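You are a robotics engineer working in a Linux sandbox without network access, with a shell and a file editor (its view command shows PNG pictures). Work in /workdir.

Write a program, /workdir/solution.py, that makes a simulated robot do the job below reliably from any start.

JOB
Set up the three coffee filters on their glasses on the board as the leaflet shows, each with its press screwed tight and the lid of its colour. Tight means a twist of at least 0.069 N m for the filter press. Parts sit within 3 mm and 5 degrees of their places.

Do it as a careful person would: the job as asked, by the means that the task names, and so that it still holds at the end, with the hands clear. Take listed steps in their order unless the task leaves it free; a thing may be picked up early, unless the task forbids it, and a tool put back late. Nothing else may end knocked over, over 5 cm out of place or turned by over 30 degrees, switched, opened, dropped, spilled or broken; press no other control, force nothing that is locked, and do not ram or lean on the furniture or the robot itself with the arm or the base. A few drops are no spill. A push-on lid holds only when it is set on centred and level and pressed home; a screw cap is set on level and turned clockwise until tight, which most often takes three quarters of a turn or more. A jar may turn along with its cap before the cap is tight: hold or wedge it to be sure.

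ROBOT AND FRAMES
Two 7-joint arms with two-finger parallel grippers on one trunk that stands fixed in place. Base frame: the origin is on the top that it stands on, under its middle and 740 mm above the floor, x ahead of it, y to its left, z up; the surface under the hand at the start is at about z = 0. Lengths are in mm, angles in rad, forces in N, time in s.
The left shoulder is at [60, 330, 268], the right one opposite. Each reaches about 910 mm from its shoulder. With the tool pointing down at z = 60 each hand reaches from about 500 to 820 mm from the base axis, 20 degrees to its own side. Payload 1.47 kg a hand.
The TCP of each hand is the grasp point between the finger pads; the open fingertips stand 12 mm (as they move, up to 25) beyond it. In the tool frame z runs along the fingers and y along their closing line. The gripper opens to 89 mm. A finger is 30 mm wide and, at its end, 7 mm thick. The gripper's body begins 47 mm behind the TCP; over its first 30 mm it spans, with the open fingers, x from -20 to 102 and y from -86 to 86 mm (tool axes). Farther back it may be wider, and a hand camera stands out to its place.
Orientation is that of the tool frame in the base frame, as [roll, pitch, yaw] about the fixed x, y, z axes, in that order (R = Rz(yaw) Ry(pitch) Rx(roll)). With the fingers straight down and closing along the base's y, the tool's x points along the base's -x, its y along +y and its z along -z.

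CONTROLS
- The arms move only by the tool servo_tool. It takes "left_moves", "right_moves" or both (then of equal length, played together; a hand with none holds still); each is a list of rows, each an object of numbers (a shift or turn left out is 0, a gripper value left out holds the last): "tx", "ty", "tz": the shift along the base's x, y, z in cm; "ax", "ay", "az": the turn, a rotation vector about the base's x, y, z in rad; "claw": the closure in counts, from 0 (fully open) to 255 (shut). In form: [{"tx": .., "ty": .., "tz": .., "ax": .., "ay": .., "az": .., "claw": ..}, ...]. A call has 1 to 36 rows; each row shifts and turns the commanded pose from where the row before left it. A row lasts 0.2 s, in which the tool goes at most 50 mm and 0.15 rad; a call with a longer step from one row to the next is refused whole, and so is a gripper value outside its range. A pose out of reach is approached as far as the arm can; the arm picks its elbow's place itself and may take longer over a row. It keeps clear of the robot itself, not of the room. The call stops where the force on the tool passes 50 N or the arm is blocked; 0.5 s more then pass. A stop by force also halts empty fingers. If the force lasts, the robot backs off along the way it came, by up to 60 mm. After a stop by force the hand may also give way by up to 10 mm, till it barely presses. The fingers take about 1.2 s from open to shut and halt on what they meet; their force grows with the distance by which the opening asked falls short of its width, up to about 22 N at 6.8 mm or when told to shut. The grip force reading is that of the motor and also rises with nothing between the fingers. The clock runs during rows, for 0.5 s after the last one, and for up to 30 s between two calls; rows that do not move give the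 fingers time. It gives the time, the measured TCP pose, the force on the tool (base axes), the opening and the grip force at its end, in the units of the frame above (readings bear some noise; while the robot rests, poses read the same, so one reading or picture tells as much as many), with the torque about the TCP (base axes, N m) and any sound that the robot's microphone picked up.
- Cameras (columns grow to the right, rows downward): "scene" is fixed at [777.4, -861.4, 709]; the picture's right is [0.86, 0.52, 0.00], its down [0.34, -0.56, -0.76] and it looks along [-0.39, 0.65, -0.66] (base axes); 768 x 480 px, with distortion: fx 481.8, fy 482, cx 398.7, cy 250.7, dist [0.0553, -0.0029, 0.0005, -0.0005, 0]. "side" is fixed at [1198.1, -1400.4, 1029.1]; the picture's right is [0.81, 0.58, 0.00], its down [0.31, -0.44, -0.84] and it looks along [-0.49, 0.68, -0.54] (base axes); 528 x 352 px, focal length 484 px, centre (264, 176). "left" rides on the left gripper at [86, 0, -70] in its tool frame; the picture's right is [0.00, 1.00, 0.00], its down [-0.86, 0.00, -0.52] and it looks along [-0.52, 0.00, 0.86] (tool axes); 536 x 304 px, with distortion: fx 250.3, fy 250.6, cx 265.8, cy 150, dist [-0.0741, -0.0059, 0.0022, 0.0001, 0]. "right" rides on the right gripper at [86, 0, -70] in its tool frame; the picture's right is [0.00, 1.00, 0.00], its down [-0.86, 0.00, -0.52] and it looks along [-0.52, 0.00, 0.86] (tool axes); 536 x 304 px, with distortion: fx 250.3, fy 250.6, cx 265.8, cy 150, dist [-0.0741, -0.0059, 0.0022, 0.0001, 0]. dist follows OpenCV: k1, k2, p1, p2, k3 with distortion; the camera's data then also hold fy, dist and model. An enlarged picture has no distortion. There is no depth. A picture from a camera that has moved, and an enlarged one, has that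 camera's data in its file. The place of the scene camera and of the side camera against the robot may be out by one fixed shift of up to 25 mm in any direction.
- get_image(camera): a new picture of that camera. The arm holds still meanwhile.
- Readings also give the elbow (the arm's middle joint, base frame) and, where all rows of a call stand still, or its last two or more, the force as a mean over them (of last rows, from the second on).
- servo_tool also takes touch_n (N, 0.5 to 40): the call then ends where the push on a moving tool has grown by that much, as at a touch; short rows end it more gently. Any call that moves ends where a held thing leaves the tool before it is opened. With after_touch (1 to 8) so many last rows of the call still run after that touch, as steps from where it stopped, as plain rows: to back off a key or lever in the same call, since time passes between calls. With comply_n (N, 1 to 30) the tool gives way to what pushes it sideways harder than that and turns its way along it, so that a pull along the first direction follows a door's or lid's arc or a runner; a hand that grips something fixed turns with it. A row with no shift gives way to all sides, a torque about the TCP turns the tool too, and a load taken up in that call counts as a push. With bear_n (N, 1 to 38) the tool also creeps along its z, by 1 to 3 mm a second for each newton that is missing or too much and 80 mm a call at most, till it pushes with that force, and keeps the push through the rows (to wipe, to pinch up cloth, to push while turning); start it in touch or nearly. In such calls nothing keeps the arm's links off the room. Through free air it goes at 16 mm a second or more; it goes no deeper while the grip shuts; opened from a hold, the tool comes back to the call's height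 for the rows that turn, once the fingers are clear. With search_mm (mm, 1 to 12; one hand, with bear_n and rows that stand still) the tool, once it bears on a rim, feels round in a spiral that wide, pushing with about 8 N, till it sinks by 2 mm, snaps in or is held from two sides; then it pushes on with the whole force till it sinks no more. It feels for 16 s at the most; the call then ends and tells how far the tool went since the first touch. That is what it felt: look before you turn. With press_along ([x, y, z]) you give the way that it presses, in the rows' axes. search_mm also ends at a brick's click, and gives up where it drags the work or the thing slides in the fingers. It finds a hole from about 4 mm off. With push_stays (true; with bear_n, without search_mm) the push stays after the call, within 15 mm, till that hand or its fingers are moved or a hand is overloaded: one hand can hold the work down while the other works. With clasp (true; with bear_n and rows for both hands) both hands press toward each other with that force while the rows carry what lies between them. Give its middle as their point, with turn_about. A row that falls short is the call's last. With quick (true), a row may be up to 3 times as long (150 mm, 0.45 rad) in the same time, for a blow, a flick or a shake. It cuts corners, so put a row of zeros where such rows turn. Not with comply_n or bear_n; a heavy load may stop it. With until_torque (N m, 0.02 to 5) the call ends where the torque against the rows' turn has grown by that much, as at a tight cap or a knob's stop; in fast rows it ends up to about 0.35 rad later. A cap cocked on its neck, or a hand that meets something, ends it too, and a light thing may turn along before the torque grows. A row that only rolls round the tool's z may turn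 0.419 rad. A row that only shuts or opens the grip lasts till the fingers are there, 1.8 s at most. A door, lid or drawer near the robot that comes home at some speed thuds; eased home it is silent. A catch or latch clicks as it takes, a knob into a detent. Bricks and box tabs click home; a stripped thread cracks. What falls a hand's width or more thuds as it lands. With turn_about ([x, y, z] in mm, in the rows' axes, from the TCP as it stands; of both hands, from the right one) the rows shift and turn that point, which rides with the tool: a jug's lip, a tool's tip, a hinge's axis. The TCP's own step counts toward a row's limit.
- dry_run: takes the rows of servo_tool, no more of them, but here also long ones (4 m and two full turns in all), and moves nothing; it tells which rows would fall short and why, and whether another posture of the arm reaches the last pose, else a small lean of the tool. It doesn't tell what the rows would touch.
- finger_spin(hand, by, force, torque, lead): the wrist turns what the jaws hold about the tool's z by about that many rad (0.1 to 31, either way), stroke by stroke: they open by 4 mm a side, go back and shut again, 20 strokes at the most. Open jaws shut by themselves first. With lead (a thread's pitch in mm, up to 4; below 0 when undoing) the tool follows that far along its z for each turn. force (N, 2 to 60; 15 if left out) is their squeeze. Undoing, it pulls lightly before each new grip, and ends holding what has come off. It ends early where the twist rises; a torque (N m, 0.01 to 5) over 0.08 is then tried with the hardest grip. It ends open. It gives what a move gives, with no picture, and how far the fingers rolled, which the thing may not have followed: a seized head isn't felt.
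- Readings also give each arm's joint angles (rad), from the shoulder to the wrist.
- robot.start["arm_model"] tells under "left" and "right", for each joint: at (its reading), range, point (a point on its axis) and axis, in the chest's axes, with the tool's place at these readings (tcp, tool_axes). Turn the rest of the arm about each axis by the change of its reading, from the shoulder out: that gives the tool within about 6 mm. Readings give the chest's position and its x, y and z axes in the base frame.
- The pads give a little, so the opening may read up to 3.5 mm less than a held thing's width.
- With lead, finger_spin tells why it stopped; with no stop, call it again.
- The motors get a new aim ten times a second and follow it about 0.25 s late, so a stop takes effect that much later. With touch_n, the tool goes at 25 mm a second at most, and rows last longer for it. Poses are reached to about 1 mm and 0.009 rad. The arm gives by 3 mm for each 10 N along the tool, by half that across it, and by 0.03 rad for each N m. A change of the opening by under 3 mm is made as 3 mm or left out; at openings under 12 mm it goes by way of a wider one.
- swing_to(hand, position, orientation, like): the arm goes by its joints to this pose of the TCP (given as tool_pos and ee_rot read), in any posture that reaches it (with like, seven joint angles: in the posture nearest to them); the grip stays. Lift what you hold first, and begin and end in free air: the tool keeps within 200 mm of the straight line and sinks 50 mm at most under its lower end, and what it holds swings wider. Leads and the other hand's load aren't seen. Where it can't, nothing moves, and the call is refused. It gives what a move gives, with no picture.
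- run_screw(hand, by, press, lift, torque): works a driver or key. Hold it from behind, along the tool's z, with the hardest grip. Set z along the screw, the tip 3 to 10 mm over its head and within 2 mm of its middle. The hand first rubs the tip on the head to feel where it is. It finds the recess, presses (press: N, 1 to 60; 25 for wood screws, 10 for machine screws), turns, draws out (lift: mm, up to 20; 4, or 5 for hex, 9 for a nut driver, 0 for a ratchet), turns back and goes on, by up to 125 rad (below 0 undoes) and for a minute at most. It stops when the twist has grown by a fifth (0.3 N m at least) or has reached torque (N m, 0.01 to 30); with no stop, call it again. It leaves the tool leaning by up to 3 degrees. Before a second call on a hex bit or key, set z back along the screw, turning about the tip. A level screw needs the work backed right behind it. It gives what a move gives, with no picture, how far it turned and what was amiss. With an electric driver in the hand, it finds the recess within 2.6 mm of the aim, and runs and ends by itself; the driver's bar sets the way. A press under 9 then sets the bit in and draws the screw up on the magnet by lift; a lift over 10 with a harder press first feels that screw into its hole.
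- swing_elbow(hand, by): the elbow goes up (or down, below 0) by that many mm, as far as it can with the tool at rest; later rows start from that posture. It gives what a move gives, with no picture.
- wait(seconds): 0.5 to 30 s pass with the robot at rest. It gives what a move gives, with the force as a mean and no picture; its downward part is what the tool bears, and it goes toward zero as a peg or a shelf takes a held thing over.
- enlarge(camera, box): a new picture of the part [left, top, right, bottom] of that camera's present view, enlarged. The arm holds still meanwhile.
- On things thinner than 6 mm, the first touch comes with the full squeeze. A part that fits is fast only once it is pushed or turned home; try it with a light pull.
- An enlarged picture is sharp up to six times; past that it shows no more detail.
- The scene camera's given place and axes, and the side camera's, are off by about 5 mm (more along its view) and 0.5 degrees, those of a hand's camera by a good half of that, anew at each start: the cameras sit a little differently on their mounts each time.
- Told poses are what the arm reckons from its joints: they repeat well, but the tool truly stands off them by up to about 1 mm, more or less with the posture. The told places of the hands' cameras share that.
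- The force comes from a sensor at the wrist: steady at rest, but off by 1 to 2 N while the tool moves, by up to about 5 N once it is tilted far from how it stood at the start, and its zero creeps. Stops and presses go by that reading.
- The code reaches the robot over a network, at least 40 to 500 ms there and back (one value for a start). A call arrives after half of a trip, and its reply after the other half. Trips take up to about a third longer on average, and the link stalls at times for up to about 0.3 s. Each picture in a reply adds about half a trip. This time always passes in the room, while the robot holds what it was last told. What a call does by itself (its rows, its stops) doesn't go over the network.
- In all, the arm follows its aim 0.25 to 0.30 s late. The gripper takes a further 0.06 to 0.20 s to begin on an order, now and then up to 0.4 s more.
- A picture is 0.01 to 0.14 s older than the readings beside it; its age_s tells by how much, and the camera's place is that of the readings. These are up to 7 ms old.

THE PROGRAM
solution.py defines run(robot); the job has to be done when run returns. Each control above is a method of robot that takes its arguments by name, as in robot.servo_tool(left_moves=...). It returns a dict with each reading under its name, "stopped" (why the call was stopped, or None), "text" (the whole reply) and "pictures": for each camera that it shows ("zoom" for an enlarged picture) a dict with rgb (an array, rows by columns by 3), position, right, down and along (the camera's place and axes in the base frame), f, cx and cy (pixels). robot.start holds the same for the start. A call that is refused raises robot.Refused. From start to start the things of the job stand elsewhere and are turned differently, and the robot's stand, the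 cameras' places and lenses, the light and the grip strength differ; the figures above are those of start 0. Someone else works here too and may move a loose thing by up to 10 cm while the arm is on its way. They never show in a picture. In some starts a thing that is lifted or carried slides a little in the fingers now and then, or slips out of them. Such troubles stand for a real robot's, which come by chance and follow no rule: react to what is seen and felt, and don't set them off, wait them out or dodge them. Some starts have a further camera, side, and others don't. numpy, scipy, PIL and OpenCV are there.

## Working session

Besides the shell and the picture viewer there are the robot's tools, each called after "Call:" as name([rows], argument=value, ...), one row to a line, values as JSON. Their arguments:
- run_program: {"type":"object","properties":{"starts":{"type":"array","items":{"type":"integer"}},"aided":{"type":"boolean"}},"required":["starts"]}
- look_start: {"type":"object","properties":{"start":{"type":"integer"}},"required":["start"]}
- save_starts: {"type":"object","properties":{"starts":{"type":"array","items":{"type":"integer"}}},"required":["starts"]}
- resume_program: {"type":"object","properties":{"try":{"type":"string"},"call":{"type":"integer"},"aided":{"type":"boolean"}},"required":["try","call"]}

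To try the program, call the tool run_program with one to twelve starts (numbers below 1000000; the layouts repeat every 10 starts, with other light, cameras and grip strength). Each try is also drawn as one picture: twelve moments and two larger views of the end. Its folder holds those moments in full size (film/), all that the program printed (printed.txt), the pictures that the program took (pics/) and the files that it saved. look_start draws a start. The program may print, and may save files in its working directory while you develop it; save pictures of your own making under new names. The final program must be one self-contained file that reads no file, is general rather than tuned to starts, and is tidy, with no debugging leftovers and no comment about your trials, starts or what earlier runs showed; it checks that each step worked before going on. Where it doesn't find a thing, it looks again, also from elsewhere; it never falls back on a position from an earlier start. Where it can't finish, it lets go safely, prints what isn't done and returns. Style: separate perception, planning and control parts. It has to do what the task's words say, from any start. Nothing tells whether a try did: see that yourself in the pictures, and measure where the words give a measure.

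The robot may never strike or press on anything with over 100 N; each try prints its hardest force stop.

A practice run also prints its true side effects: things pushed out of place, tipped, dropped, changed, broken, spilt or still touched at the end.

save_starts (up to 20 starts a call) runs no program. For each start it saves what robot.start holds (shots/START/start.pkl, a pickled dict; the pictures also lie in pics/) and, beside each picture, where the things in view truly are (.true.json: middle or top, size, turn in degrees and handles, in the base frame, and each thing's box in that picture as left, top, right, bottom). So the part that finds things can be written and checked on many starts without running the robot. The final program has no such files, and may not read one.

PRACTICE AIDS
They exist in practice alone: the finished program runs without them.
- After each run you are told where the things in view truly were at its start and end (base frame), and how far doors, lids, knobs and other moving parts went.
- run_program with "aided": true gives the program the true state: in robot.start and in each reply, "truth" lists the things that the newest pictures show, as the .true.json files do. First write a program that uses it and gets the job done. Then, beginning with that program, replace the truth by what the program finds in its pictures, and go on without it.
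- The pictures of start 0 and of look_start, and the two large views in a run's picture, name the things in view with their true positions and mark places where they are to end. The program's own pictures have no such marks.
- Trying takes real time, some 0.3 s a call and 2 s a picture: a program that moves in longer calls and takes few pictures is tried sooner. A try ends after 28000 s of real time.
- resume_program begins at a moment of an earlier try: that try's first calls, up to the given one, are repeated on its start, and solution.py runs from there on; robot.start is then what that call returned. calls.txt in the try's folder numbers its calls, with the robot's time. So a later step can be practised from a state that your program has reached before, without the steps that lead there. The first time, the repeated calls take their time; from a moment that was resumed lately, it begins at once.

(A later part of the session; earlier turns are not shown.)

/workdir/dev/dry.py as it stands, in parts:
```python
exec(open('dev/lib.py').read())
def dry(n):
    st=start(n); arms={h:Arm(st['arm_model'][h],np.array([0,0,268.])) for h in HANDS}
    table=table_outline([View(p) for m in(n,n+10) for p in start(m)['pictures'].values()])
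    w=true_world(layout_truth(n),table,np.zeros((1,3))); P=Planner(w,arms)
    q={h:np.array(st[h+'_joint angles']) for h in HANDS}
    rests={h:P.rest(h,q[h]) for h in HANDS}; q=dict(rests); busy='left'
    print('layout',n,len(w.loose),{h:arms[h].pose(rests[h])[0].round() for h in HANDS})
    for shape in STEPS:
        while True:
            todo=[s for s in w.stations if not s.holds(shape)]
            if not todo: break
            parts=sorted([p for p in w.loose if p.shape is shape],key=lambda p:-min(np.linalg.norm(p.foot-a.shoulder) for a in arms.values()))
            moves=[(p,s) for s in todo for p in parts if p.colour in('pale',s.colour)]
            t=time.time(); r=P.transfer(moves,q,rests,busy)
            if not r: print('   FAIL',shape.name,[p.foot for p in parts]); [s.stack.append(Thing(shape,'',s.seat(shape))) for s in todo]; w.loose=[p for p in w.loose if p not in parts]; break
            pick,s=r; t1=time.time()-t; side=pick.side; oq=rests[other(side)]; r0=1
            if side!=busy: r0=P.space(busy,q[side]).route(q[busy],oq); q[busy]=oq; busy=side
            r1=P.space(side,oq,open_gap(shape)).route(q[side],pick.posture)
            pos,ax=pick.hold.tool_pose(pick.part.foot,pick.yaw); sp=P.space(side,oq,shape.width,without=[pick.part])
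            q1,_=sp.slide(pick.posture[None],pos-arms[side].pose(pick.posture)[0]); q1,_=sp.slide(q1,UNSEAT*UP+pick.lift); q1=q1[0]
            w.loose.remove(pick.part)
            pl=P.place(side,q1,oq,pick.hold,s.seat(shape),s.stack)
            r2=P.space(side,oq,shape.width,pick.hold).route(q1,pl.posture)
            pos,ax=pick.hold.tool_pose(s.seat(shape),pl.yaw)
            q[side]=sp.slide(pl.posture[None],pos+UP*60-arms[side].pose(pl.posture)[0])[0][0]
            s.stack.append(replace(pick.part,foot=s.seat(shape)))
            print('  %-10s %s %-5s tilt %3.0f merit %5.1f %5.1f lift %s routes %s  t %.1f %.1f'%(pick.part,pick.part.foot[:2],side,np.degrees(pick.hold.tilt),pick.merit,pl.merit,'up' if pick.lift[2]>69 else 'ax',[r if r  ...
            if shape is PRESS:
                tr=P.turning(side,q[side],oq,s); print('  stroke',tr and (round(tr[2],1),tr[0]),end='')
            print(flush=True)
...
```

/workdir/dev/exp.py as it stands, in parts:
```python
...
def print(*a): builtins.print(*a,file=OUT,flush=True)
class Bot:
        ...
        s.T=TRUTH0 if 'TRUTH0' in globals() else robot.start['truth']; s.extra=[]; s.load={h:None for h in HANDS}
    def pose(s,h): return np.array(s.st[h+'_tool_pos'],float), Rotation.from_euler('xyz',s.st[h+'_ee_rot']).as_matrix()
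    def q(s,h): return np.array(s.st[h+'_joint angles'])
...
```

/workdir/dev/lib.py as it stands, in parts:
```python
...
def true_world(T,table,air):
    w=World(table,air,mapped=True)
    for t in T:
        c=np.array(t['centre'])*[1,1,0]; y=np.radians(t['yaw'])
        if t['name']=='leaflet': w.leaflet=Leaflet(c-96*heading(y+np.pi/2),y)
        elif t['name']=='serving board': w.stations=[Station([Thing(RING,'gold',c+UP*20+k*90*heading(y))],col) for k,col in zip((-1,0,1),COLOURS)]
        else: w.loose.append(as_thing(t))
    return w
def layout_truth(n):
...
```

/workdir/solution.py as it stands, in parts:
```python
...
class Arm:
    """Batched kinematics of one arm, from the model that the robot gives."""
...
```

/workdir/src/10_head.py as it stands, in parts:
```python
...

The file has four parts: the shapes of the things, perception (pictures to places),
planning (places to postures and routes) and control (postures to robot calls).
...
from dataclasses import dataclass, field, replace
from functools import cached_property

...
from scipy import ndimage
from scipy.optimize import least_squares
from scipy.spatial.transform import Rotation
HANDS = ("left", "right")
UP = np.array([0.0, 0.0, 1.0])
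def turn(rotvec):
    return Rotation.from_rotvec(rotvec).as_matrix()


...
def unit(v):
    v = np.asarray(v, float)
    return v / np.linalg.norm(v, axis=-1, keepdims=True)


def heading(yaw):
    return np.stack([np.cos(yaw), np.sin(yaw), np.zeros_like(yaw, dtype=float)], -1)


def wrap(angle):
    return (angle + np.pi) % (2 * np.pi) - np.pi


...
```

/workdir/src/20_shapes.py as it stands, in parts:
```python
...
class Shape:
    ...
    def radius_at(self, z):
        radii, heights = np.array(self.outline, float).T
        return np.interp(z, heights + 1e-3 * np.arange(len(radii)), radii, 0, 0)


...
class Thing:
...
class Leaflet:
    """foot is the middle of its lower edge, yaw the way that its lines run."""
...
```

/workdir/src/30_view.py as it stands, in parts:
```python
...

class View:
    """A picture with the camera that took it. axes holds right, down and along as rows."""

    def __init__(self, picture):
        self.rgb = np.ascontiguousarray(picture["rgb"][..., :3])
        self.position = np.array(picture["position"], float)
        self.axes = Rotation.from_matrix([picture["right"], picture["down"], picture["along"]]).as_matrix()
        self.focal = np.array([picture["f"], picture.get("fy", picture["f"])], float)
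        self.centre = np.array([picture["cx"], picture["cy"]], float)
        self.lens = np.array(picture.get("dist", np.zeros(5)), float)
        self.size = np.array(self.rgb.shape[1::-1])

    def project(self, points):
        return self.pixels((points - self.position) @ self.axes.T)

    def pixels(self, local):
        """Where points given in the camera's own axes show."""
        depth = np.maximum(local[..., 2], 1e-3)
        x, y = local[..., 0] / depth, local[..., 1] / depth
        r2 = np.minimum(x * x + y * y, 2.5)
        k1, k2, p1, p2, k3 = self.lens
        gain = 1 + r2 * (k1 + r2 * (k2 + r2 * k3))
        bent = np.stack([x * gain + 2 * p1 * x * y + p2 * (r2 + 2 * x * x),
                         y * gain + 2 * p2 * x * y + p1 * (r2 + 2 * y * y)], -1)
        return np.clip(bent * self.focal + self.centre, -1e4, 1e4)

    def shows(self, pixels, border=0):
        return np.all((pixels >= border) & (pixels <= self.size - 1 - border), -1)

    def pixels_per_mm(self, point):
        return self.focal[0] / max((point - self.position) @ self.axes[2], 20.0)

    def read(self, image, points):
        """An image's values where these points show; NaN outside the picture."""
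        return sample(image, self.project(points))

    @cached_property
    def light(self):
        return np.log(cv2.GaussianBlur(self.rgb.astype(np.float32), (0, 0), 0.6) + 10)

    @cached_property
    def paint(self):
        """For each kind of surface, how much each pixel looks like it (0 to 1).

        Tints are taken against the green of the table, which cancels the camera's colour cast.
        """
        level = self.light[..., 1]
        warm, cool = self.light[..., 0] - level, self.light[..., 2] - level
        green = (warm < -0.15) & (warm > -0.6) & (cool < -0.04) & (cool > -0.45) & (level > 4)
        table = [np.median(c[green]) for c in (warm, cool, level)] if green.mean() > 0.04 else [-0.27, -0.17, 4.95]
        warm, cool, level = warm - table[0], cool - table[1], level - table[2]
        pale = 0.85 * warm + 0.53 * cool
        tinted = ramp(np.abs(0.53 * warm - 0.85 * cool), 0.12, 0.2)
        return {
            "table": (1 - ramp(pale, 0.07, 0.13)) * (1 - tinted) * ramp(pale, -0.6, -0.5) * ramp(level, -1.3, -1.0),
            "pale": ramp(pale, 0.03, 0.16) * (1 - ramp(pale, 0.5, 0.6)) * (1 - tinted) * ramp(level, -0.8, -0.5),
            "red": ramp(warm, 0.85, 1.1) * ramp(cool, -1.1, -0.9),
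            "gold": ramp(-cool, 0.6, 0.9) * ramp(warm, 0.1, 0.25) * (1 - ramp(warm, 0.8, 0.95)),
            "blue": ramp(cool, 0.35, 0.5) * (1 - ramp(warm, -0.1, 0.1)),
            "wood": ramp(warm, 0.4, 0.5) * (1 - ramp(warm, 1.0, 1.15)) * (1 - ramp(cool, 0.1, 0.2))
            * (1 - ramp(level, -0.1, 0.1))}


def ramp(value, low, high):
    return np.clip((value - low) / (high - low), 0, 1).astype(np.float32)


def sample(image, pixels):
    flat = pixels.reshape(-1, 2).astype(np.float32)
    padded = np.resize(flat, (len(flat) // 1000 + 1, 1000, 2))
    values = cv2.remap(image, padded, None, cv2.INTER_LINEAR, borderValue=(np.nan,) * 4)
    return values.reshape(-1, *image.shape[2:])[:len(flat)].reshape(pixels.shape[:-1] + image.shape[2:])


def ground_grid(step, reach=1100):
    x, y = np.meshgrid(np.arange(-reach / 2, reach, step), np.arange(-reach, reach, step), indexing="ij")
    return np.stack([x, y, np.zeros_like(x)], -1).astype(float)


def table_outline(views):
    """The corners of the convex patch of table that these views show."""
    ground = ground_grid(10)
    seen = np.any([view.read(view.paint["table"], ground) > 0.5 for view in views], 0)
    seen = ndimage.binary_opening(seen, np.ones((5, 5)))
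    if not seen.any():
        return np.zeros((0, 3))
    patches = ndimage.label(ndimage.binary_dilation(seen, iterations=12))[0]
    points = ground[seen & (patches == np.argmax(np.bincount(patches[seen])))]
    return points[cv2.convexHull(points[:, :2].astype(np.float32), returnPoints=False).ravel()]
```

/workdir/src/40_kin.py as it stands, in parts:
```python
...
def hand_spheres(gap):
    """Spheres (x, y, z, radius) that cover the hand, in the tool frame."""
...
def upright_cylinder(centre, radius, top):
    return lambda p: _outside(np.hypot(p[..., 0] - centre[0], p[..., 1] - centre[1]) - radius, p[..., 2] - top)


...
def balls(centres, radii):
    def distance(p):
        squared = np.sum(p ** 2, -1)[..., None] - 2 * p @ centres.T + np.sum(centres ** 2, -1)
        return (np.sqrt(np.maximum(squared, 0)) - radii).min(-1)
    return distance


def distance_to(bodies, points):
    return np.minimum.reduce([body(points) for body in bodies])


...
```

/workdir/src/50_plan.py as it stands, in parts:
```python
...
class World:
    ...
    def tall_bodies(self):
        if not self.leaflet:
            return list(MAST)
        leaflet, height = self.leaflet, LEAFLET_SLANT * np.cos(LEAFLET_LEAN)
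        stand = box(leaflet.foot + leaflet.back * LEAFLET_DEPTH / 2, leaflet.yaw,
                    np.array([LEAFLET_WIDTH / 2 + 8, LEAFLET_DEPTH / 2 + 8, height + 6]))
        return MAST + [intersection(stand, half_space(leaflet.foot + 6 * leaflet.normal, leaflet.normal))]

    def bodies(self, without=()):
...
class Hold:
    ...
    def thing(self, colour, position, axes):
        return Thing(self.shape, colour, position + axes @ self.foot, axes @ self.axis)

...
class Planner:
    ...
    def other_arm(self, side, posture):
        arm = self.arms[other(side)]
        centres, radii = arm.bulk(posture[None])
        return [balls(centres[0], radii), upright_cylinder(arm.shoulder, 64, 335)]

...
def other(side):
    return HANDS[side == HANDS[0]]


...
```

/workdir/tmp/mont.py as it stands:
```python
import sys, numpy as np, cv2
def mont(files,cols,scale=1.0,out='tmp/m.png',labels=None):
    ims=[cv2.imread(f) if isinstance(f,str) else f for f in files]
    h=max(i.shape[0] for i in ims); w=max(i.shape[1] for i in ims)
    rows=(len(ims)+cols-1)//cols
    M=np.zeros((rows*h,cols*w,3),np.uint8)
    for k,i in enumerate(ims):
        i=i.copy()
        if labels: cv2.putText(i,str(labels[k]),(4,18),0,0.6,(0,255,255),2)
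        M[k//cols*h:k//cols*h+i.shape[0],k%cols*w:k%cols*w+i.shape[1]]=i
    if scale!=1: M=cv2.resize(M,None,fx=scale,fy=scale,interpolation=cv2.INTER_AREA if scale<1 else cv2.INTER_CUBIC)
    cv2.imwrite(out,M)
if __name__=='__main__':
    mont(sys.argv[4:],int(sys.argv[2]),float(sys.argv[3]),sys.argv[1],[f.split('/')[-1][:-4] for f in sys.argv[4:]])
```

View /workdir/tmp/a.png

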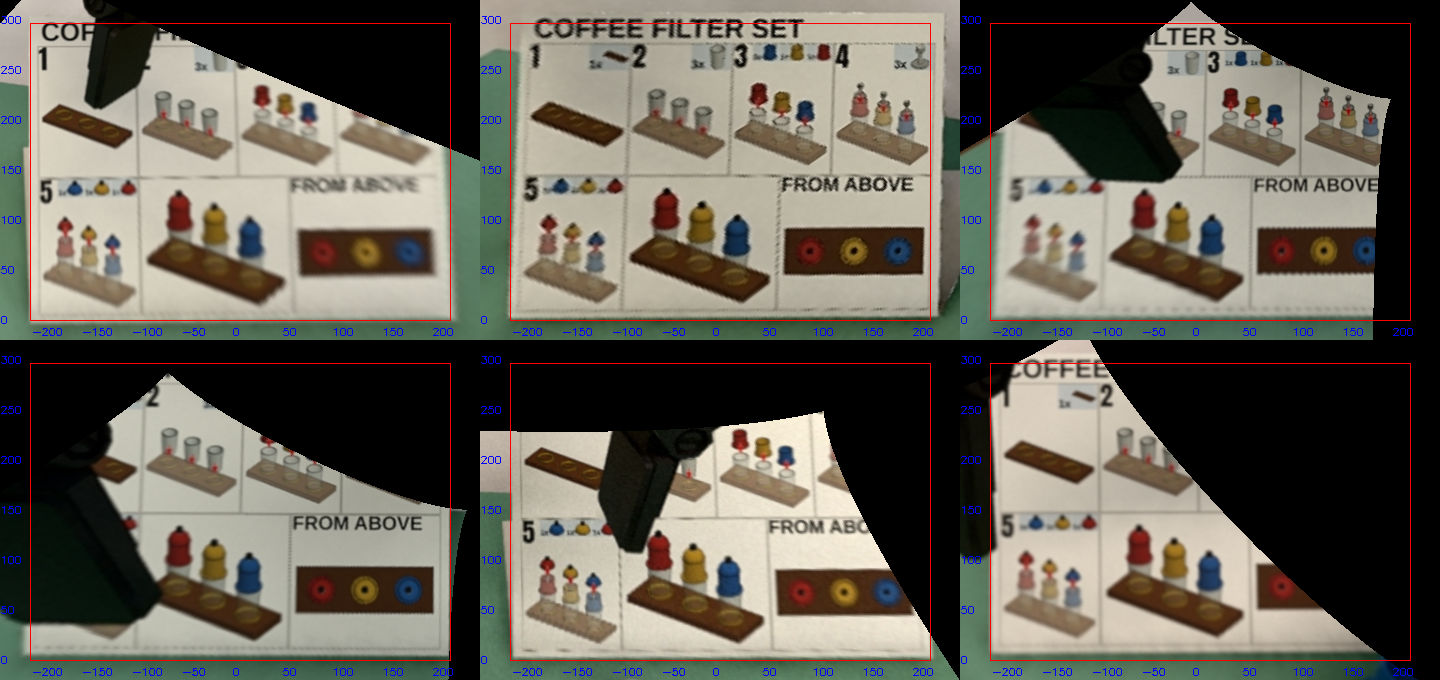

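View /workdir/tmp/b.png

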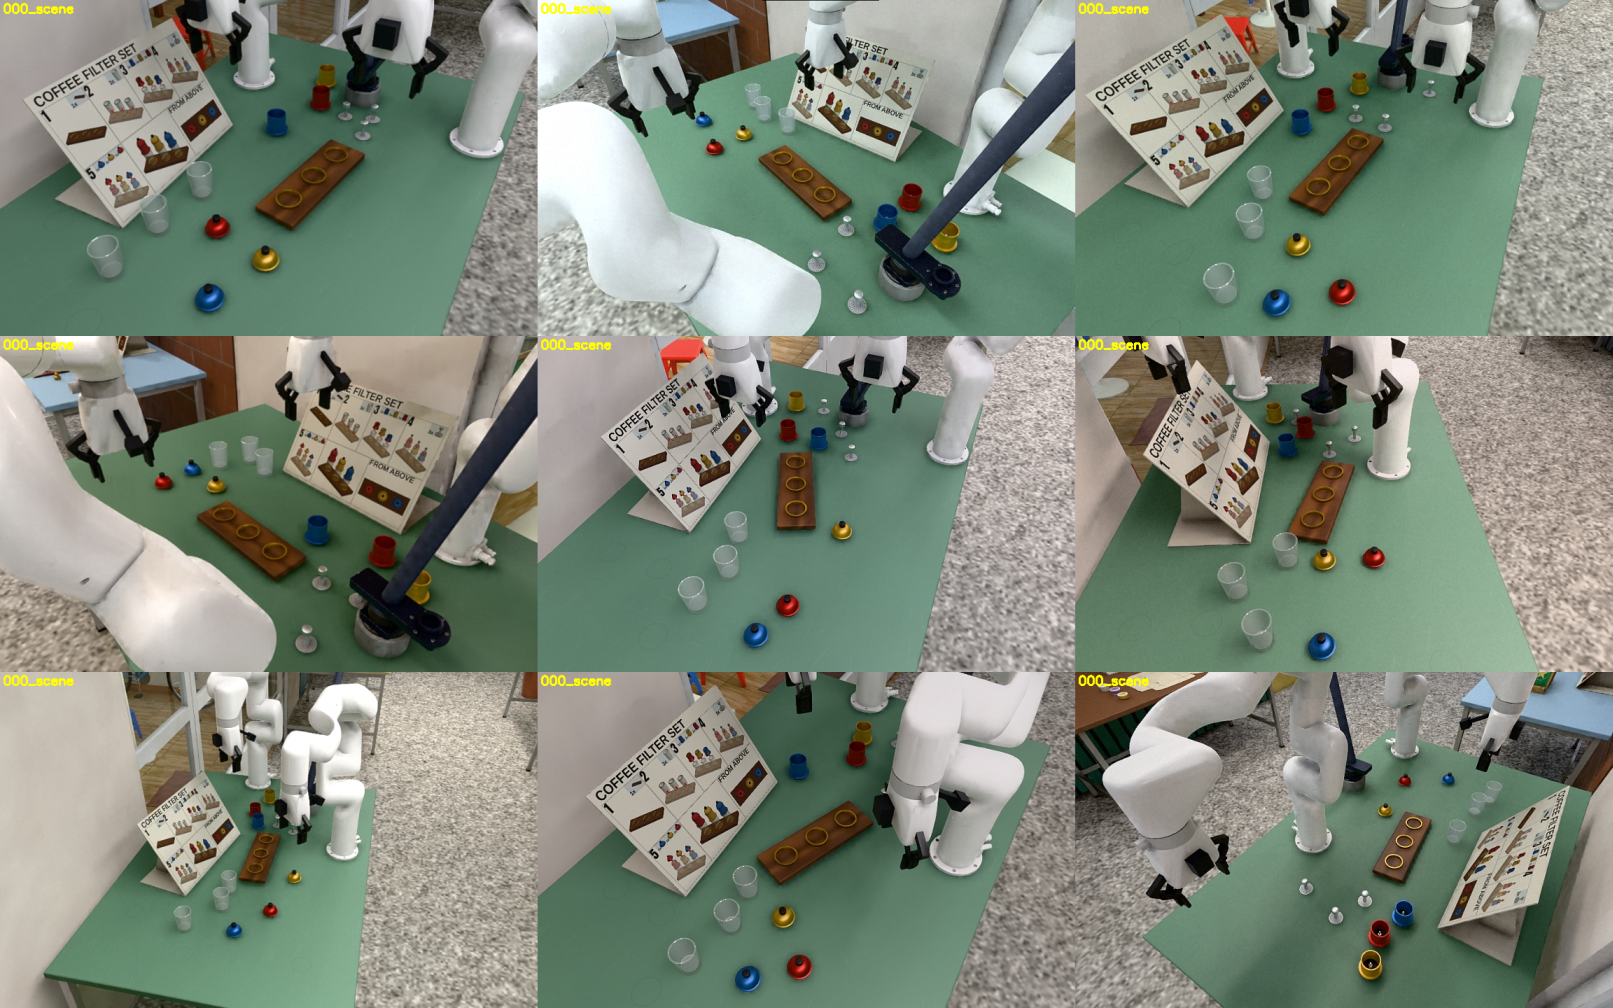

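```bash
cd /workdir && python3 - <<'E'
s=open('src/30_view.py').read()
old=s[s.index('class View:'):s.index('    def pixels(self, local):')]
new='''class View:
    """A picture with the camera that took it.

    mount_error is the shift and turn, in the camera's axes, by which its told place is wrong;
    all views of one camera share it, so that a calibration mends the earlier ones too.
    """
    COARSE = 6

    def __init__(self, picture, mount_error=np.zeros(6)):
        self.rgb = np.ascontiguousarray(picture["rgb"][..., :3])
        self.told_position = np.array(picture["position"], float)
        self.told_axes = Rotation.from_matrix([picture["right"], picture["down"], picture["along"]]).as_matrix()
        self.mount_error = mount_error
        self.focal = np.array([picture["f"], picture.get("fy", picture["f"])], float)
        self.centre = np.array([picture["cx"], picture["cy"]], float)
        self.lens = np.array(picture.get("dist", np.zeros(5)), float)
        self.size = np.array(self.rgb.shape[1::-1])
        self.depth = np.full(self.size[::-1] // self.COARSE + 2, 1e4, np.float32)

    @property
    def position(self):
        return self.told_position + self.mount_error[:3] @ self.told_axes

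    @property
    def axes(self):
        """right, down and along, as rows."""
        return turn(self.mount_error[3:]) @ self.told_axes

    def project(self, points):
        return self.pixels((points - self.position) @ self.axes.T)

'''
s=s.replace(old,new)
old=s[s.index('    def read(self, image, points):'):s.index('    @cached_property\n    def light')]
new='''    def shade(self, bodies):
        """Notes how far each ray gets before one of these bodies blocks the view."""
        pixels = np.indices(self.depth.shape)[::-1].reshape(2, -1).T * float(self.COARSE)
        flat = cv2.undistortPoints(((pixels - self.centre) / self.focal)[:, None], np.eye(3), self.lens)[:, 0]
        rays = unit(np.column_stack([flat, np.ones(len(flat))])) @ self.axes
        depth, reach, going = self.depth.reshape(-1), np.full(len(rays), 30.0), np.arange(len(rays))
        while len(going):
            free = distance_to(bodies, self.position + reach[going, None] * rays[going]) - 0.012 * reach[going]
            depth[going[free < 0]] = reach[going[free < 0]]
            reach[going] += np.maximum(free, 2 + 0.02 * reach[going])
            going = going[reach[going] < np.minimum(depth[going], 1500)]

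    def sees(self, points, pixels=None):
        pixels = self.project(points) if pixels is None else pixels
        depth = sample(self.depth, pixels / self.COARSE, cv2.INTER_NEAREST)
        return self.shows(pixels) & (np.sum((points - self.position) ** 2, -1) < depth ** 2)

    def read(self, paint, points):
        """How much these points look like a kind of surface; NaN where they are not in sight."""
        pixels = self.project(points)
        return np.where(self.sees(points, pixels), sample(self.paint[paint], pixels), np.nan)

'''
s=s.replace(old,new)
old=s[s.index('        return {\n            "table"'):s.index('def ramp(')]
new='''        return {
            "table": (1 - ramp(pale, 0.07, 0.13)) * (1 - tinted) * ramp(pale, -0.6, -0.5) * ramp(level, -1.3, -1.0),
            "pale": ramp(pale, -0.15, 0.35) * (1 - ramp(pale, 0.55, 0.65)) * (1 - tinted) * ramp(level, -0.9, -0.6),
            "paper": ramp(pale, 0.15, 0.22) * (1 - ramp(warm, 0.5, 0.6)) * ramp(level, -0.5, -0.2),
            "red": ramp(warm, 0.85, 1.1) * ramp(cool, -1.1, -0.9),
            "gold": ramp(-cool, 0.6, 0.9) * ramp(warm, 0.1, 0.25) * (1 - ramp(warm, 0.8, 0.95)),
            "blue": ramp(cool, 0.35, 0.5) * (1 - ramp(warm, -0.1, 0.1)),
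            "wood": ramp(warm, 0.4, 0.5) * (1 - ramp(warm, 1.0, 1.15)) * (1 - ramp(cool, 0.1, 0.2))
            * (1 - ramp(level, -0.1, 0.1))}


'''
s=s.replace(old,new)
s=s.replace('def sample(image, pixels):','def sample(image, pixels, method=cv2.INTER_LINEAR):').replace('None, cv2.INTER_LINEAR, borderValue','None, method, borderValue')
s=s.replace('view.read(view.paint["table"], ground)','view.read("table", ground)')
open('src/30_view.py','w').write(s)
E
cat > src/34_find.py <<'E'
# ======================================================================================
# Perception: finding the leaflet, the board and the parts by their colours
# ======================================================================================

def seen_mean(values):
    """The mean over the last axis of the values in sight, and which share of them is."""
    seen = np.isfinite(values)
    return np.where(seen, values, 0).sum(-1) / np.maximum(seen.sum(-1), 1), seen.mean(-1)


def lattice(*axes):
    return np.stack(np.meshgrid(*axes, indexing="ij"), -1).reshape(-1, len(axes)).astype(float)


def climb(score, start, steps, rounds):
    """Follows a score uphill on ever finer lattices: the best arguments and their score."""
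    offsets = lattice(*[(0, -1, 1)] * len(start)) * steps
    for _ in range(rounds):
        for _ in range(6):
            scores = score(start + offsets)
            start = start + offsets[np.argmax(scores)]
            if np.argmax(scores) == 0:
                break
        offsets = offsets / 2
    return start, scores.max()


def placed(poses, points):
    """Points given in a thing's own axes, for each (x, y, yaw) of that thing."""
    x, y, yaw = poses.T[..., None]
    c, s = np.cos(yaw), np.sin(yaw)
    return np.stack([x + c * points[:, 0] - s * points[:, 1], y + s * points[:, 0] + c * points[:, 1],
                     points[:, 2] + 0 * x], -1)


class Pattern:
    """A rigid thing on the table, as two sets of points that must each show their paint."""

    def __init__(self, first, second, anchor):
        self.patches, self.anchor = (first, second), np.array([anchor], float)

    def score(self, views, poses, stride=1):
        total, weight = 0, 0.3
        for view in views:
            (a, a_seen), (b, b_seen) = (seen_mean(view.read(paint, placed(poses, points[::stride])))
                                        for paint, points in self.patches)
            total, weight = total + a * b * a_seen * b_seen, weight + a_seen * b_seen
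        return total / weight

    def find(self, views):
        """The best (x, y, yaw) and its score. The anchor is a point with the first paint."""
        ground = ground_grid(12).reshape(-1, 3)
        votes, _ = seen_mean(np.stack([view.read(self.patches[0][0], ground + self.anchor * UP) for view in views], -1))
        spots = ground[np.argsort(-votes)[:min(2500, max(1, np.sum(votes > 0.3)))]]
        poses = lattice(np.zeros(1), np.zeros(1), np.arange(48) * np.pi / 24)
        poses[:, :2] = -placed(poses, self.anchor)[:, 0, :2]
        poses = (spots[:, None] + poses).reshape(-1, 3)
        poses = poses[np.argsort(-self.score(views, poses, 7))[:3000]]
        return self.refine(views, poses[np.argmax(self.score(views, poses))])

    def refine(self, views, pose):
        return climb(lambda poses: self.score(views, poses), pose, np.array([8, 8, 0.05]), 4)


def leaflet_pattern():
    """The three dark boards printed on the leaflet, and the blank paper about them."""
    dark = np.vstack([lattice(np.linspace(60, 189, 10), (51, 89)), lattice((61, 103, 146, 188), (62, 78)),
                      np.linspace((-186, 202), (-120, 183), 8), np.linspace((-80, 58), (20, 27), 8)])
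    blank = np.vstack([lattice(np.linspace(62, 190, 7), (25, 39, 101, 115)), lattice((48, 204), (52, 70, 88)),
                       np.linspace((-176, 220), (-116, 204), 5), np.linspace((-192, 184), (-132, 163), 5),
                       np.linspace((-88, 42), (-10, 15), 5), lattice((70, 130, 190), (288,))])
    flat = Leaflet(np.zeros(3), 0.0)
    return Pattern(("wood", flat.at(*dark.T)), ("paper", flat.at(*blank.T)), flat.at(103, 70))


def board_pattern():
    """The board's top and the table about it."""
    inside = np.vstack([lattice(np.linspace(-145, 145, 13), (-45, 45), (20,)),
                        lattice((-145, -135, -45, 45, 135, 145), (-22, 0, 22), (20,))])
    outside = np.vstack([lattice(np.linspace(-145, 145, 13), (-62, 62), (10,)),
                         lattice((-163, 163), np.linspace(-45, 45, 9), (10,))])
    return Pattern(("wood", inside), ("table", outside), (45, 0, 20))


LEAFLET_PATTERN, BOARD_PATTERN = leaflet_pattern(), board_pattern()
PANEL = np.array([[81.0, 70.0], [124.5, 70.0], [168.0, 70.0]])


def read_colours(view, leaflet):
    """The colours of the three filters in the leaflet's view from above, left to right; or None."""
    spots = PANEL[:, None] + 8 * heading(np.arange(12) * np.pi / 6)[:, :2]
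    points = leaflet.at(spots[..., 0], spots[..., 1])
    shares = np.array([np.nan_to_num(view.read(colour, points)).mean(-1) for colour in COLOURS])
    rows, columns = linear_sum_assignment(-shares.T)
    return [COLOURS[i] for i in columns] if shares[columns, rows].min() > 0.25 else None


@lru_cache(None)
def silhouettes(shape):
    """Offsets from the middle that lie inside and just outside the outline, for every 10 degrees of view."""
    inside, outside = [], []
    for angle in np.radians(np.arange(0, 181, 10)):
        mask = np.zeros((161, 161), np.uint8)
        for z in np.arange(0.5, shape.height):
            radius = shape.radius_at(z)
            cv2.ellipse(mask, (80, round(80 + (z - shape.height / 2) * np.sin(angle))),
                        (round(radius), round(radius * abs(np.cos(angle)))), 0, 0, 360, 1, -1)
        beyond = ndimage.distance_transform_edt(mask == 0) - ndimage.distance_transform_edt(mask)
        for points, chosen in ((inside, beyond < -2.5), (outside, (beyond > 4) & (beyond < 9))):
            offsets = np.argwhere(chosen)[:, ::-1] - 80.0
            points.append(offsets[(np.arange(40) * 0.618034 % 1 * len(offsets)).astype(int)])
    return np.array(inside), np.array(outside)


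def likeness(view, shape, colour, middles, axis=UP):
    """How well a part at each of these places explains the picture (up to 1), and how well it is seen."""
    rays = unit(view.position - middles)
    across = unit(np.cross(axis, rays) + 1e-6)
    plane = np.stack([across, np.cross(rays, across)], -2)
    which = np.round(np.degrees(np.arccos(np.clip(np.sum(rays * axis, -1), -1, 1))) / 10).astype(int)
    inside, outside = (view.read(colour, middles[:, None] + offsets[which] @ plane) for offsets in silhouettes(shape))
    behind = np.sort(outside, -1)[np.arange(len(outside)), np.isfinite(outside).sum(-1) // 2, None]
    (covered, seen), (spilled, seen_about) = (seen_mean(ramp(v - behind, 0.04, 0.16)) for v in (inside, outside))
    return covered - spilled, ramp(seen, 0.5, 0.9) * ramp(seen_about, 0.3, 0.7)


KINDS = [(GLASS, "pale"), (PRESS, "pale")] + [(shape, colour) for shape in (CUP, LID) for colour in COLOURS]


class Chart:
    """Gathers from views, for each spot of the table, the evidence that a part stands there."""
    STEP = 4

    def __init__(self, table):
        low, high = table.min(0), table.max(0)
        x, y = np.meshgrid(*(np.arange(low[i], high[i], self.STEP) for i in (0, 1)), indexing="ij")
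        self.ground = np.stack([x, y, 0 * x], -1)
        self.on_table = within(table, self.ground, 15)
        self.evidence = {kind: np.zeros(x.shape) for kind in KINDS}
        self.looks = {kind: np.zeros(x.shape) for kind in KINDS}

    def add(self, view):
        for shape, colour in KINDS:
            middles = self.ground + shape.height / 2 * UP
            core = view.read(colour, middles)
            seen = ndimage.uniform_filter(np.isfinite(core).astype(float), 9)
            sharp = ramp(view.pixels_per_mm(middles) * unit(view.position - middles)[..., 2], 0.15, 0.4)
            weight, score = ramp(seen, 0.7, 1) * sharp, np.zeros(core.shape)
            darkest = ndimage.minimum_filter(ndimage.uniform_filter(np.nan_to_num(core, nan=1), 3), 25)
            likely = (ndimage.uniform_filter(np.nan_to_num(core), 7) - darkest > 0.09) & self.on_table & (weight > 0)
            if likely.any():
                score[likely], share = likeness(view, shape, colour, middles[likely])
                weight[likely] *= share
            self.evidence[shape, colour] += weight * np.maximum(score, 0)
            self.looks[shape, colour] += weight

    def parts(self, least=0.3):
        """The parts that the evidence points to, the surest first, each with its score and its count of looks."""
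        found = []
        for kind in KINDS:
            score = self.evidence[kind] / (self.looks[kind] + 0.25)
            peaks = (score > least) & (score == ndimage.maximum_filter(score, 9))
            found += [(Thing(*kind, self.ground[i]), score[i], self.looks[kind][i]) for i in zip(*np.nonzero(peaks))]
        kept = []
        for entry in sorted(found, key=lambda entry: -entry[1]):
            if not any(overlap(entry[0], thing) for thing, _, _ in kept):
                kept.append(entry)
        return kept


def overlap(one, another):
    return np.linalg.norm((one.middle - another.middle)[:2]) < 0.8 * (one.shape.radius + another.shape.radius)


def within(corners, points, margin):
    """Which points lie at least so far inside a convex outline."""
    outward = heading(np.arange(72) * np.pi / 36)
    return np.all(points @ outward.T < (corners @ outward.T).max(0) - margin, -1)


E
sed -i 's/from functools import cached_property/from functools import cached_property, lru_cache/; s/from scipy.optimize import least_squares/from scipy.optimize import least_squares, linear_sum_assignment/' src/10_head.py
python3 - <<'E'
s=open('/workdir/src/30_view.py').read()
s=s.replace('''    def pixels_per_mm(self, point):
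        return self.focal[0] / max((point - self.position) @ self.axes[2], 20.0)''','''    def pixels_per_mm(self, points):
        return self.focal[0] / np.maximum((points - self.position) @ self.axes[2], 20.0)''')
open('/workdir/src/30_view.py','w').write(s)
E
cat > tmp/t.py <<'E'
exec(open('dev/lib.py').read())
for n in range(20):
    w=true_world(layout_truth(n),None,None); st=start(n); t=time.time()
    fixed=[View(p) for k,p in st['pictures'].items() if k=='scene']
    pose,sc=LEAFLET_PATTERN.find(fixed); t1=time.time()-t
    hv=[]
    for h in HANDS:
        v=View(st['pictures'][h]); p=np.array(st[h+'_tool_pos']); R=Rotation.from_euler('xyz',st[h+'_ee_rot']).as_matrix()
        S=hand_spheres(88.9); S=S[S[:,0]<40]; v.shade([balls(p+S[:,:3]@R.T,S[:,3])]); hv.append(v)
    t2=time.time()-t
    p2,s2=LEAFLET_PATTERN.refine(hv,pose); lf=Leaflet(np.r_[p2[:2],0],p2[2])
    e=lambda p,c,y:np.r_[p[:2]-c[:2],np.degrees(wrap(p[2]-y))]
    print(n,e(pose,w.leaflet.foot,w.leaflet.yaw),'%.2f'%sc,e(p2,w.leaflet.foot,w.leaflet.yaw),'%.2f'%s2,[read_colours(v,lf) for v in hv],'%.1f %.1f'%(t1,t2),end=' ')
    w.leaflet=lf
    for v in hv: v.shade(w.tall_bodies())
    t=time.time(); p,s=BOARD_PATTERN.find(hv); d=w.stations[2].stack[0].foot-w.stations[0].stack[0].foot
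    r=e(p,w.stations[1].stack[0].foot,np.arctan2(d[1],d[0])); r[2]=(r[2]+90)%180-90
    print('board',r,'%.2f %.1f'%(s,time.time()-t))
E
python3 tmp/t.py
```

```text
0 [ 8.18 -5.5  -0.64] 0.77 [-0.82 -2.5   0.44] 0.71 [None, ['red', 'gold', 'blue']] 0.2 0.2 board [-4.3   2.61  0.43] 0.73 0.1
1 [-16.65  -3.43   1.22] 0.77 [ 1.35 -1.43 -0.93] 0.62 [None, ['red', 'gold', 'blue']] 0.2 0.2 board [-0.62 -2.13 -0.5 ] 0.54 0.1
2 [ -0.08 -16.67  -2.15] 0.64 [-1.08  2.33  0.  ] 0.54 [None, None] 0.1 0.1 board [-2.    4.    0.36] 0.49 0.1
3 [  6.   -16.49   0.72] 0.77 [ 0.   -4.49 -1.43] 0.67 [None, ['red', 'gold', 'blue']] 0.1 0.2 board [2.38 0.87 0.29] 0.67 0.1
4 [-3.09 -7.8  -1.01] 0.77 [ 2.91  0.2  -2.44] 0.45 [None, None] 0.1 0.2 board [ 1.62  0.87 -0.01] 0.70 0.1
5 [-9.65 18.57  0.86] 0.77 [-5.65 -3.43 -3.07] 0.41 [None, None] 0.1 0.1 board [-3.57 -2.22 -0.35] 0.61 0.1
6 [ 15.73 -19.06   0.  ] 0.74 [ 0.73 -5.06  0.72] 0.53 [None, None] 0.1 0.1 board [ 0.97 -2.5  -0.72] 0.59 0.1
7 [ 18.61 -11.09  -0.08] 0.74 [-5.39 -1.09 -0.44] 0.79 [None, ['red', 'gold', 'blue']] 0.2 0.2 board [-4.82 -1.82  0.79] 0.73 0.1
8 [13.19 23.58  0.58] 0.76 [-2.81  0.58 -0.14] 0.79 [['red', 'gold', 'blue'], ['red', 'gold', 'blue']] 0.1 0.1 board [-1.43  1.22 -0.43] 0.73 0.1
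9 [-14.64  13.02  -0.49] 0.74 [-1.64  1.02  0.22] 0.71 [['red', 'gold', 'blue'], None] 0.1 0.1 board [  4.13 -10.38  -2.65] 0.39 0.1
10 [ 3.18  7.5  -1.71] 0.73 [-0.82 -4.5  -0.28] 0.69 [None, ['red', 'gold', 'blue']] 0.2 0.2 board [-3.7  -0.61  0.07] 0.64 0.1
11 [-6.65 -1.43 -1.64] 0.64 [-2.65 -1.43 -0.21] 0.67 [None, ['red', 'gold', 'blue']] 0.1 0.1 board [-6.38  1.13 -0.5 ] 0.57 0.1
12 [ 18.72 -10.05  -2.49] 0.40 [-1.28  3.95 -0.34] 0.65 [None, ['red', 'gold', 'blue']] 0.1 0.1 board [-5.   -2.    0.72] 0.66 0.1
13 [-9.   -1.49  0.72] 0.76 [ 1.   -5.49 -1.79] 0.69 [None, ['red', 'gold', 'blue']] 0.2 0.2 board [ 0.62 -3.87  0.29] 0.63 0.1
14 [20.91  7.2  -1.01] 0.76 [23.91  3.2  -2.8 ] 0.25 [None, None] 0.2 0.2 board [-4.62  2.13 -0.01] 0.53 0.1
15 [ 3.35 31.57 -0.57] 0.72 [13.35 -2.43 -1.64] 0.27 [None, None] 0.1 0.2 board [-1.57 -4.22  0.01] 0.63 0.1
16 [-5.27 -5.06 -0.36] 0.60 [-3.27 -3.06 -1.07] 0.50 [None, None] 0.1 0.1 board [-5.97 -5.5   0.36] 0.45 0.1
17 [19.63  7.07 -1.14] 0.63 [-0.37  1.07 -0.78] 0.69 [None, ['red', 'gold', 'blue']] 0.1 0.1 board [-0.82 -0.82 -0.64] 0.60 0.1
18 [  8.19 -13.42   0.22] 0.69 [-3.81  1.58 -0.85] 0.72 [None, ['red', 'gold', 'blue']] 0.1 0.1 board [-4.43  1.22 -0.07] 0.69 0.1
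19 [ 7.36 -8.98 -0.85] 0.74 [-2.64 -0.98 -0.85] 0.83 [['red', 'gold', 'blue'], ['red', 'gold', 'blue']] 0.3 0.3 board [-2.13  4.38 -0.86] 0.67 0.1
```

```bash
cd /workdir && cat > tmp/t.py <<'E'
exec(open('dev/lib.py').read())
for n in range(20):
    st=start(n); table=table_outline([View(p) for p in st['pictures'].values()])
    w=true_world(layout_truth(n),table,None); t=time.time(); ch=Chart(table)
    arms={h:Arm(st['arm_model'][h],np.array([0,0,268.])) for h in HANDS}; P=Planner(w,arms)
    for h in HANDS:
        v=View(st['pictures'][h]); p=np.array(st[h+'_tool_pos']); R=Rotation.from_euler('xyz',st[h+'_ee_rot']).as_matrix()
        S=hand_spheres(88.9); S=S[S[:,0]<40]; v.shade([balls(p+S[:,:3]@R.T,S[:,3]),upright_cylinder(arms[h].shoulder,64,335)]+w.tall_bodies()+P.other_arm(h,np.array(st[other(h)+'_joint angles']))+[w.bodies()[len(w.tall_bodies())+1]])
        ch.add(v)
    out=[]
    for th,sc,lk in ch.parts(0.2):
        d=[np.linalg.norm(th.foot-u.foot) for u in w.loose]; u=w.loose[np.argmin(d)]
        ok=min(d)<15 and u.shape is th.shape and u.colour==th.colour
        out.append(('%s %.2f/%.1f e%.0f'%(th,sc,lk,min(d))) if ok else '**%s %s %.2f/%.1f (%s %.0f)**'%(th,th.foot[:2].round(),sc,lk,u,min(d)))
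    print(n,'%.1fs'%(time.time()-t),' | '.join(out))
E
python3 tmp/t.py
```

```text
Traceback (most recent call last):
  File "/workdir/tmp/t.py", line 8, in <module>
    S=hand_spheres(88.9); S=S[S[:,0]<40]; v.shade([balls(p+S[:,:3]@R.T,S[:,3]),upright_cylinder(arms[h].shoulder,64,335)]+w.tall_bodies()+P.other_arm(h,np.array(st[other(h)+'_joint angles']))+[w.bodies()[len(w.tall_bodies())+1]])
                                                                                                                                                                                                 ~~~~~~~~^^
  File "/workdir/src/50_plan.py", line 48, in bodies
    bodies = self.tall_bodies() + [self.wall()]
                                   ~~~~~~~~~^^
  File "/workdir/src/50_plan.py", line 36, in wall
    limits = (np.vstack([self.table, self.open_air]) @ outward.T).max(0) + 15
              ~~~~~~~~~^^^^^^^^^^^^^^^^^^^^^^^^^^^^^
ValueError: all the input array dimensions except for the concatenation axis must match exactly, but along dimension 1, the array at index 0 has size 3 and the array at index 1 has size 1
```

```bash
cd /workdir && python3 tmp/mont.py tmp/a.png 3 1 $(ls runs/004_start3/pics/0[0-9][0-9]_zoom.png | head -9) $(ls runs/008_start3/pics/*zoom.png | head -6)
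```

```text
(no output)
```

View /workdir/tmp/a.png

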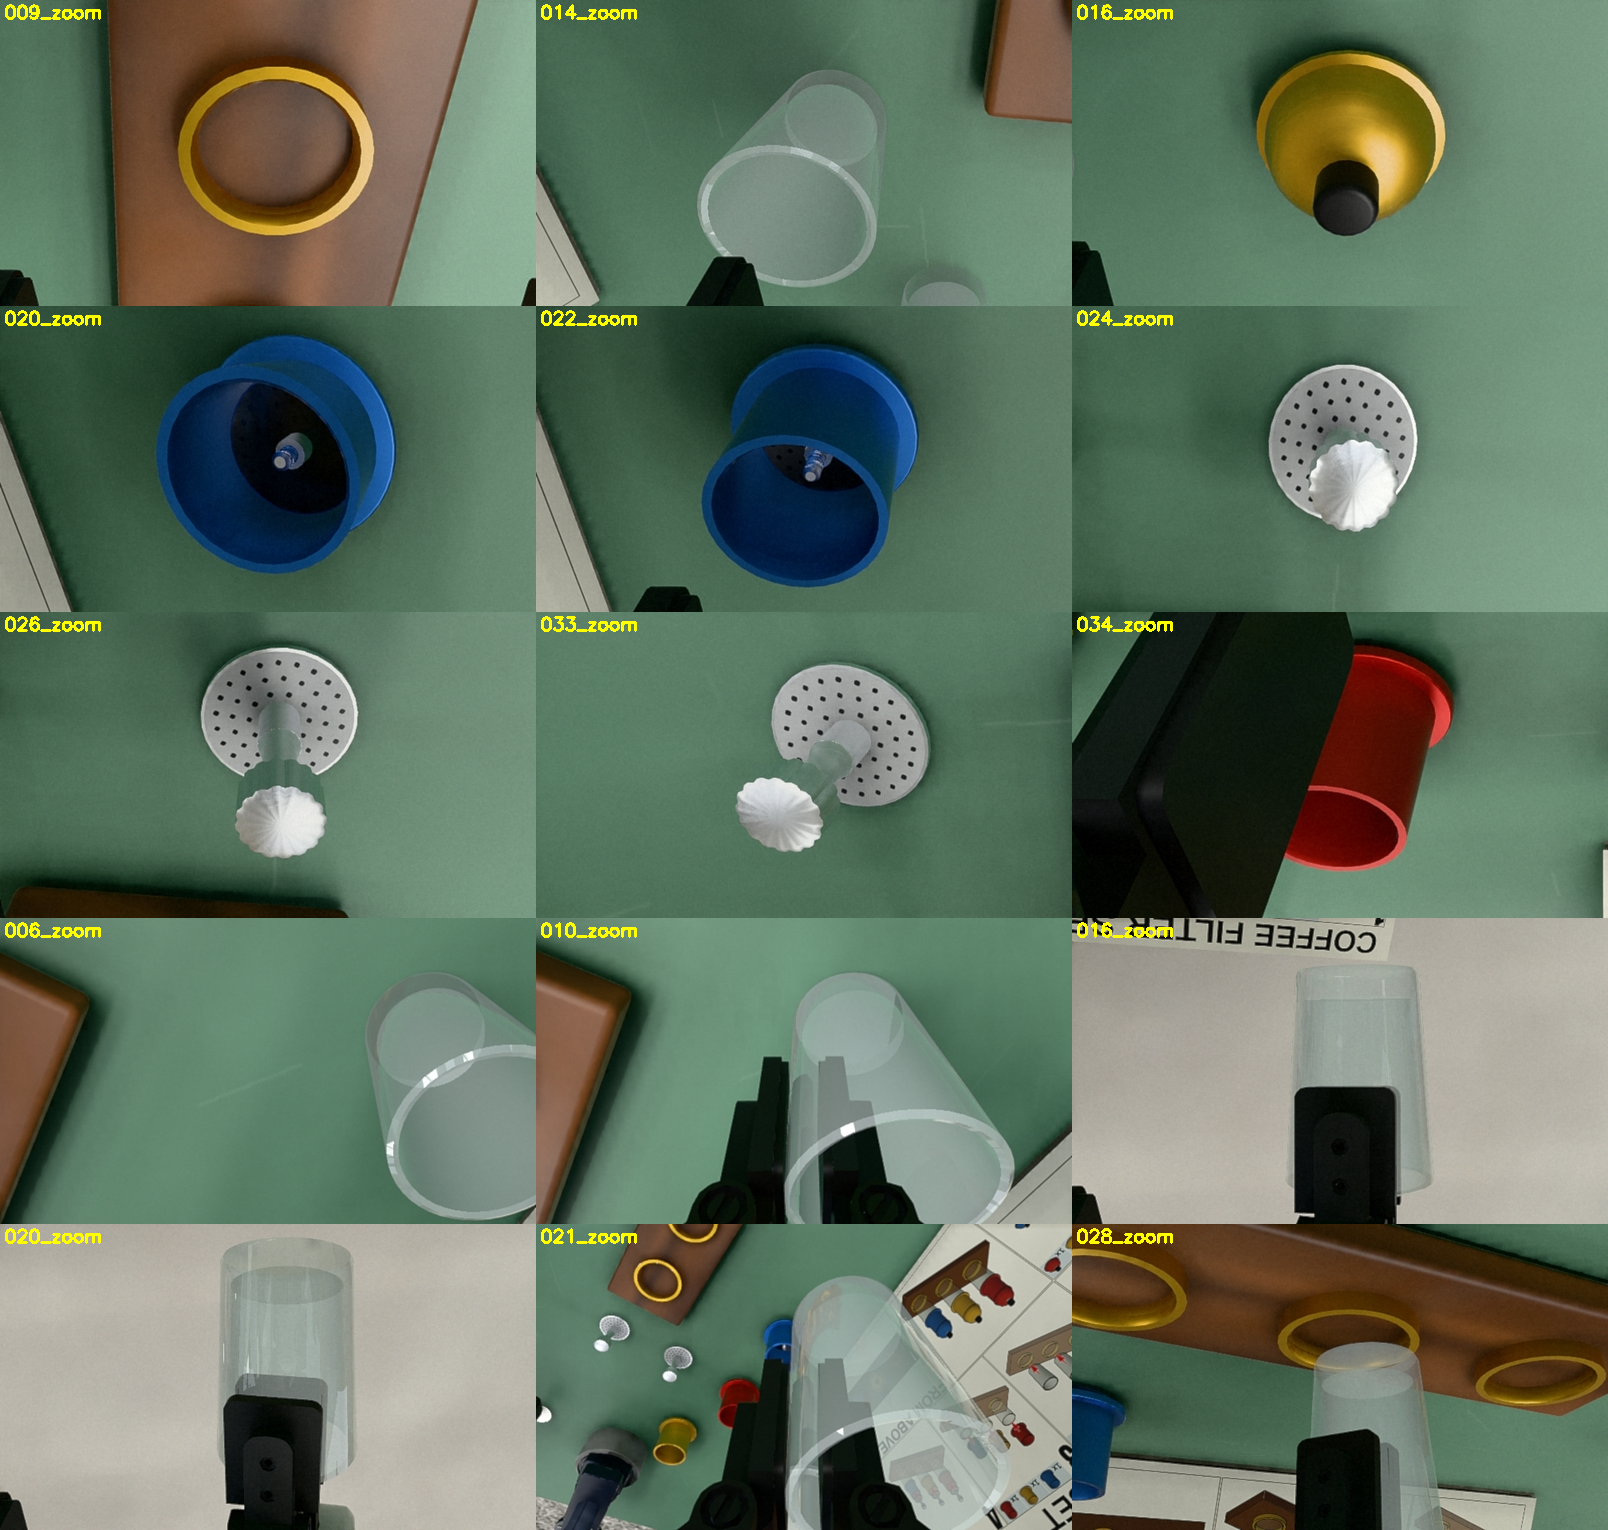

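```bash
cd /workdir && sed -i 's/layout_truth(n),table,None/layout_truth(n),table,np.zeros((1,3))/' tmp/t.py && python3 tmp/t.py
```

```text
Traceback (most recent call last):
  File "/workdir/tmp/t.py", line 9, in <module>
    ch.add(v)
    ~~~~~~^^^
  File "/workdir/src/34_find.py", line 152, in add
    score[likely], share = likeness(view, shape, colour, middles[likely])
                           ~~~~~~~~^^^^^^^^^^^^^^^^^^^^^^^^^^^^^^^^^^^^^^
  File "/workdir/src/34_find.py", line 121, in likeness
    inside, outside = (view.read(colour, middles[:, None] + offsets[which] @ plane) for offsets in silhouettes(shape))
                                                                                                   ~~~~~~~~~~~^^^^^^^
  File "/workdir/src/34_find.py", line 111, in silhouettes
    points.append(offsets[(np.arange(40) * 0.618034 % 1 * len(offsets)).astype(int)])
                  ~~~~~~~^^^^^^^^^^^^^^^^^^^^^^^^^^^^^^^^^^^^^^^^^^^^^^^^^^^^^^^^^^^
IndexError: index 0 is out of bounds for axis 0 with size 0
```

```bash
cd /workdir && python3 - <<'E'
exec(open('dev/lib.py').read())
for shape in STEPS:
  for angle in np.radians([0,80,90,100]):
    mask = np.zeros((161, 161), np.uint8)
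    for z in np.arange(0.5, shape.height):
        radius = shape.radius_at(z)
        cv2.ellipse(mask, (80, round(80 + (z - shape.height / 2) * np.sin(angle))),(round(radius), round(radius * abs(np.cos(angle)))), 0, 0, 360, 1, -1)
    print(shape.name,angle,mask.sum(),ndimage.distance_transform_edt(mask).max())
E
```

```text
glass 0.0 2355 27.202941017470888
glass 1.3962634015954636 4012 26.019223662515376
glass 1.5707963267948966 3745 26.0
glass 1.7453292519943295 4012 26.019223662515376
cup 0.0 2915 30.4138126514911
cup 1.3962634015954636 2958 25.0
cup 1.5707963267948966 1335 1.0
cup 1.7453292519943295 2958 25.0
press 0.0 1307 20.248456731316587
press 1.3962634015954636 872 8.602325267042627
press 1.5707963267948966 357 1.0
press 1.7453292519943295 872 8.602325267042627
lid 0.0 2215 26.1725046566048
lid 1.3962634015954636 1579 17.4928556845359
lid 1.5707963267948966 1409 15.811388300841896
lid 1.7453292519943295 1579 17.4928556845359
```

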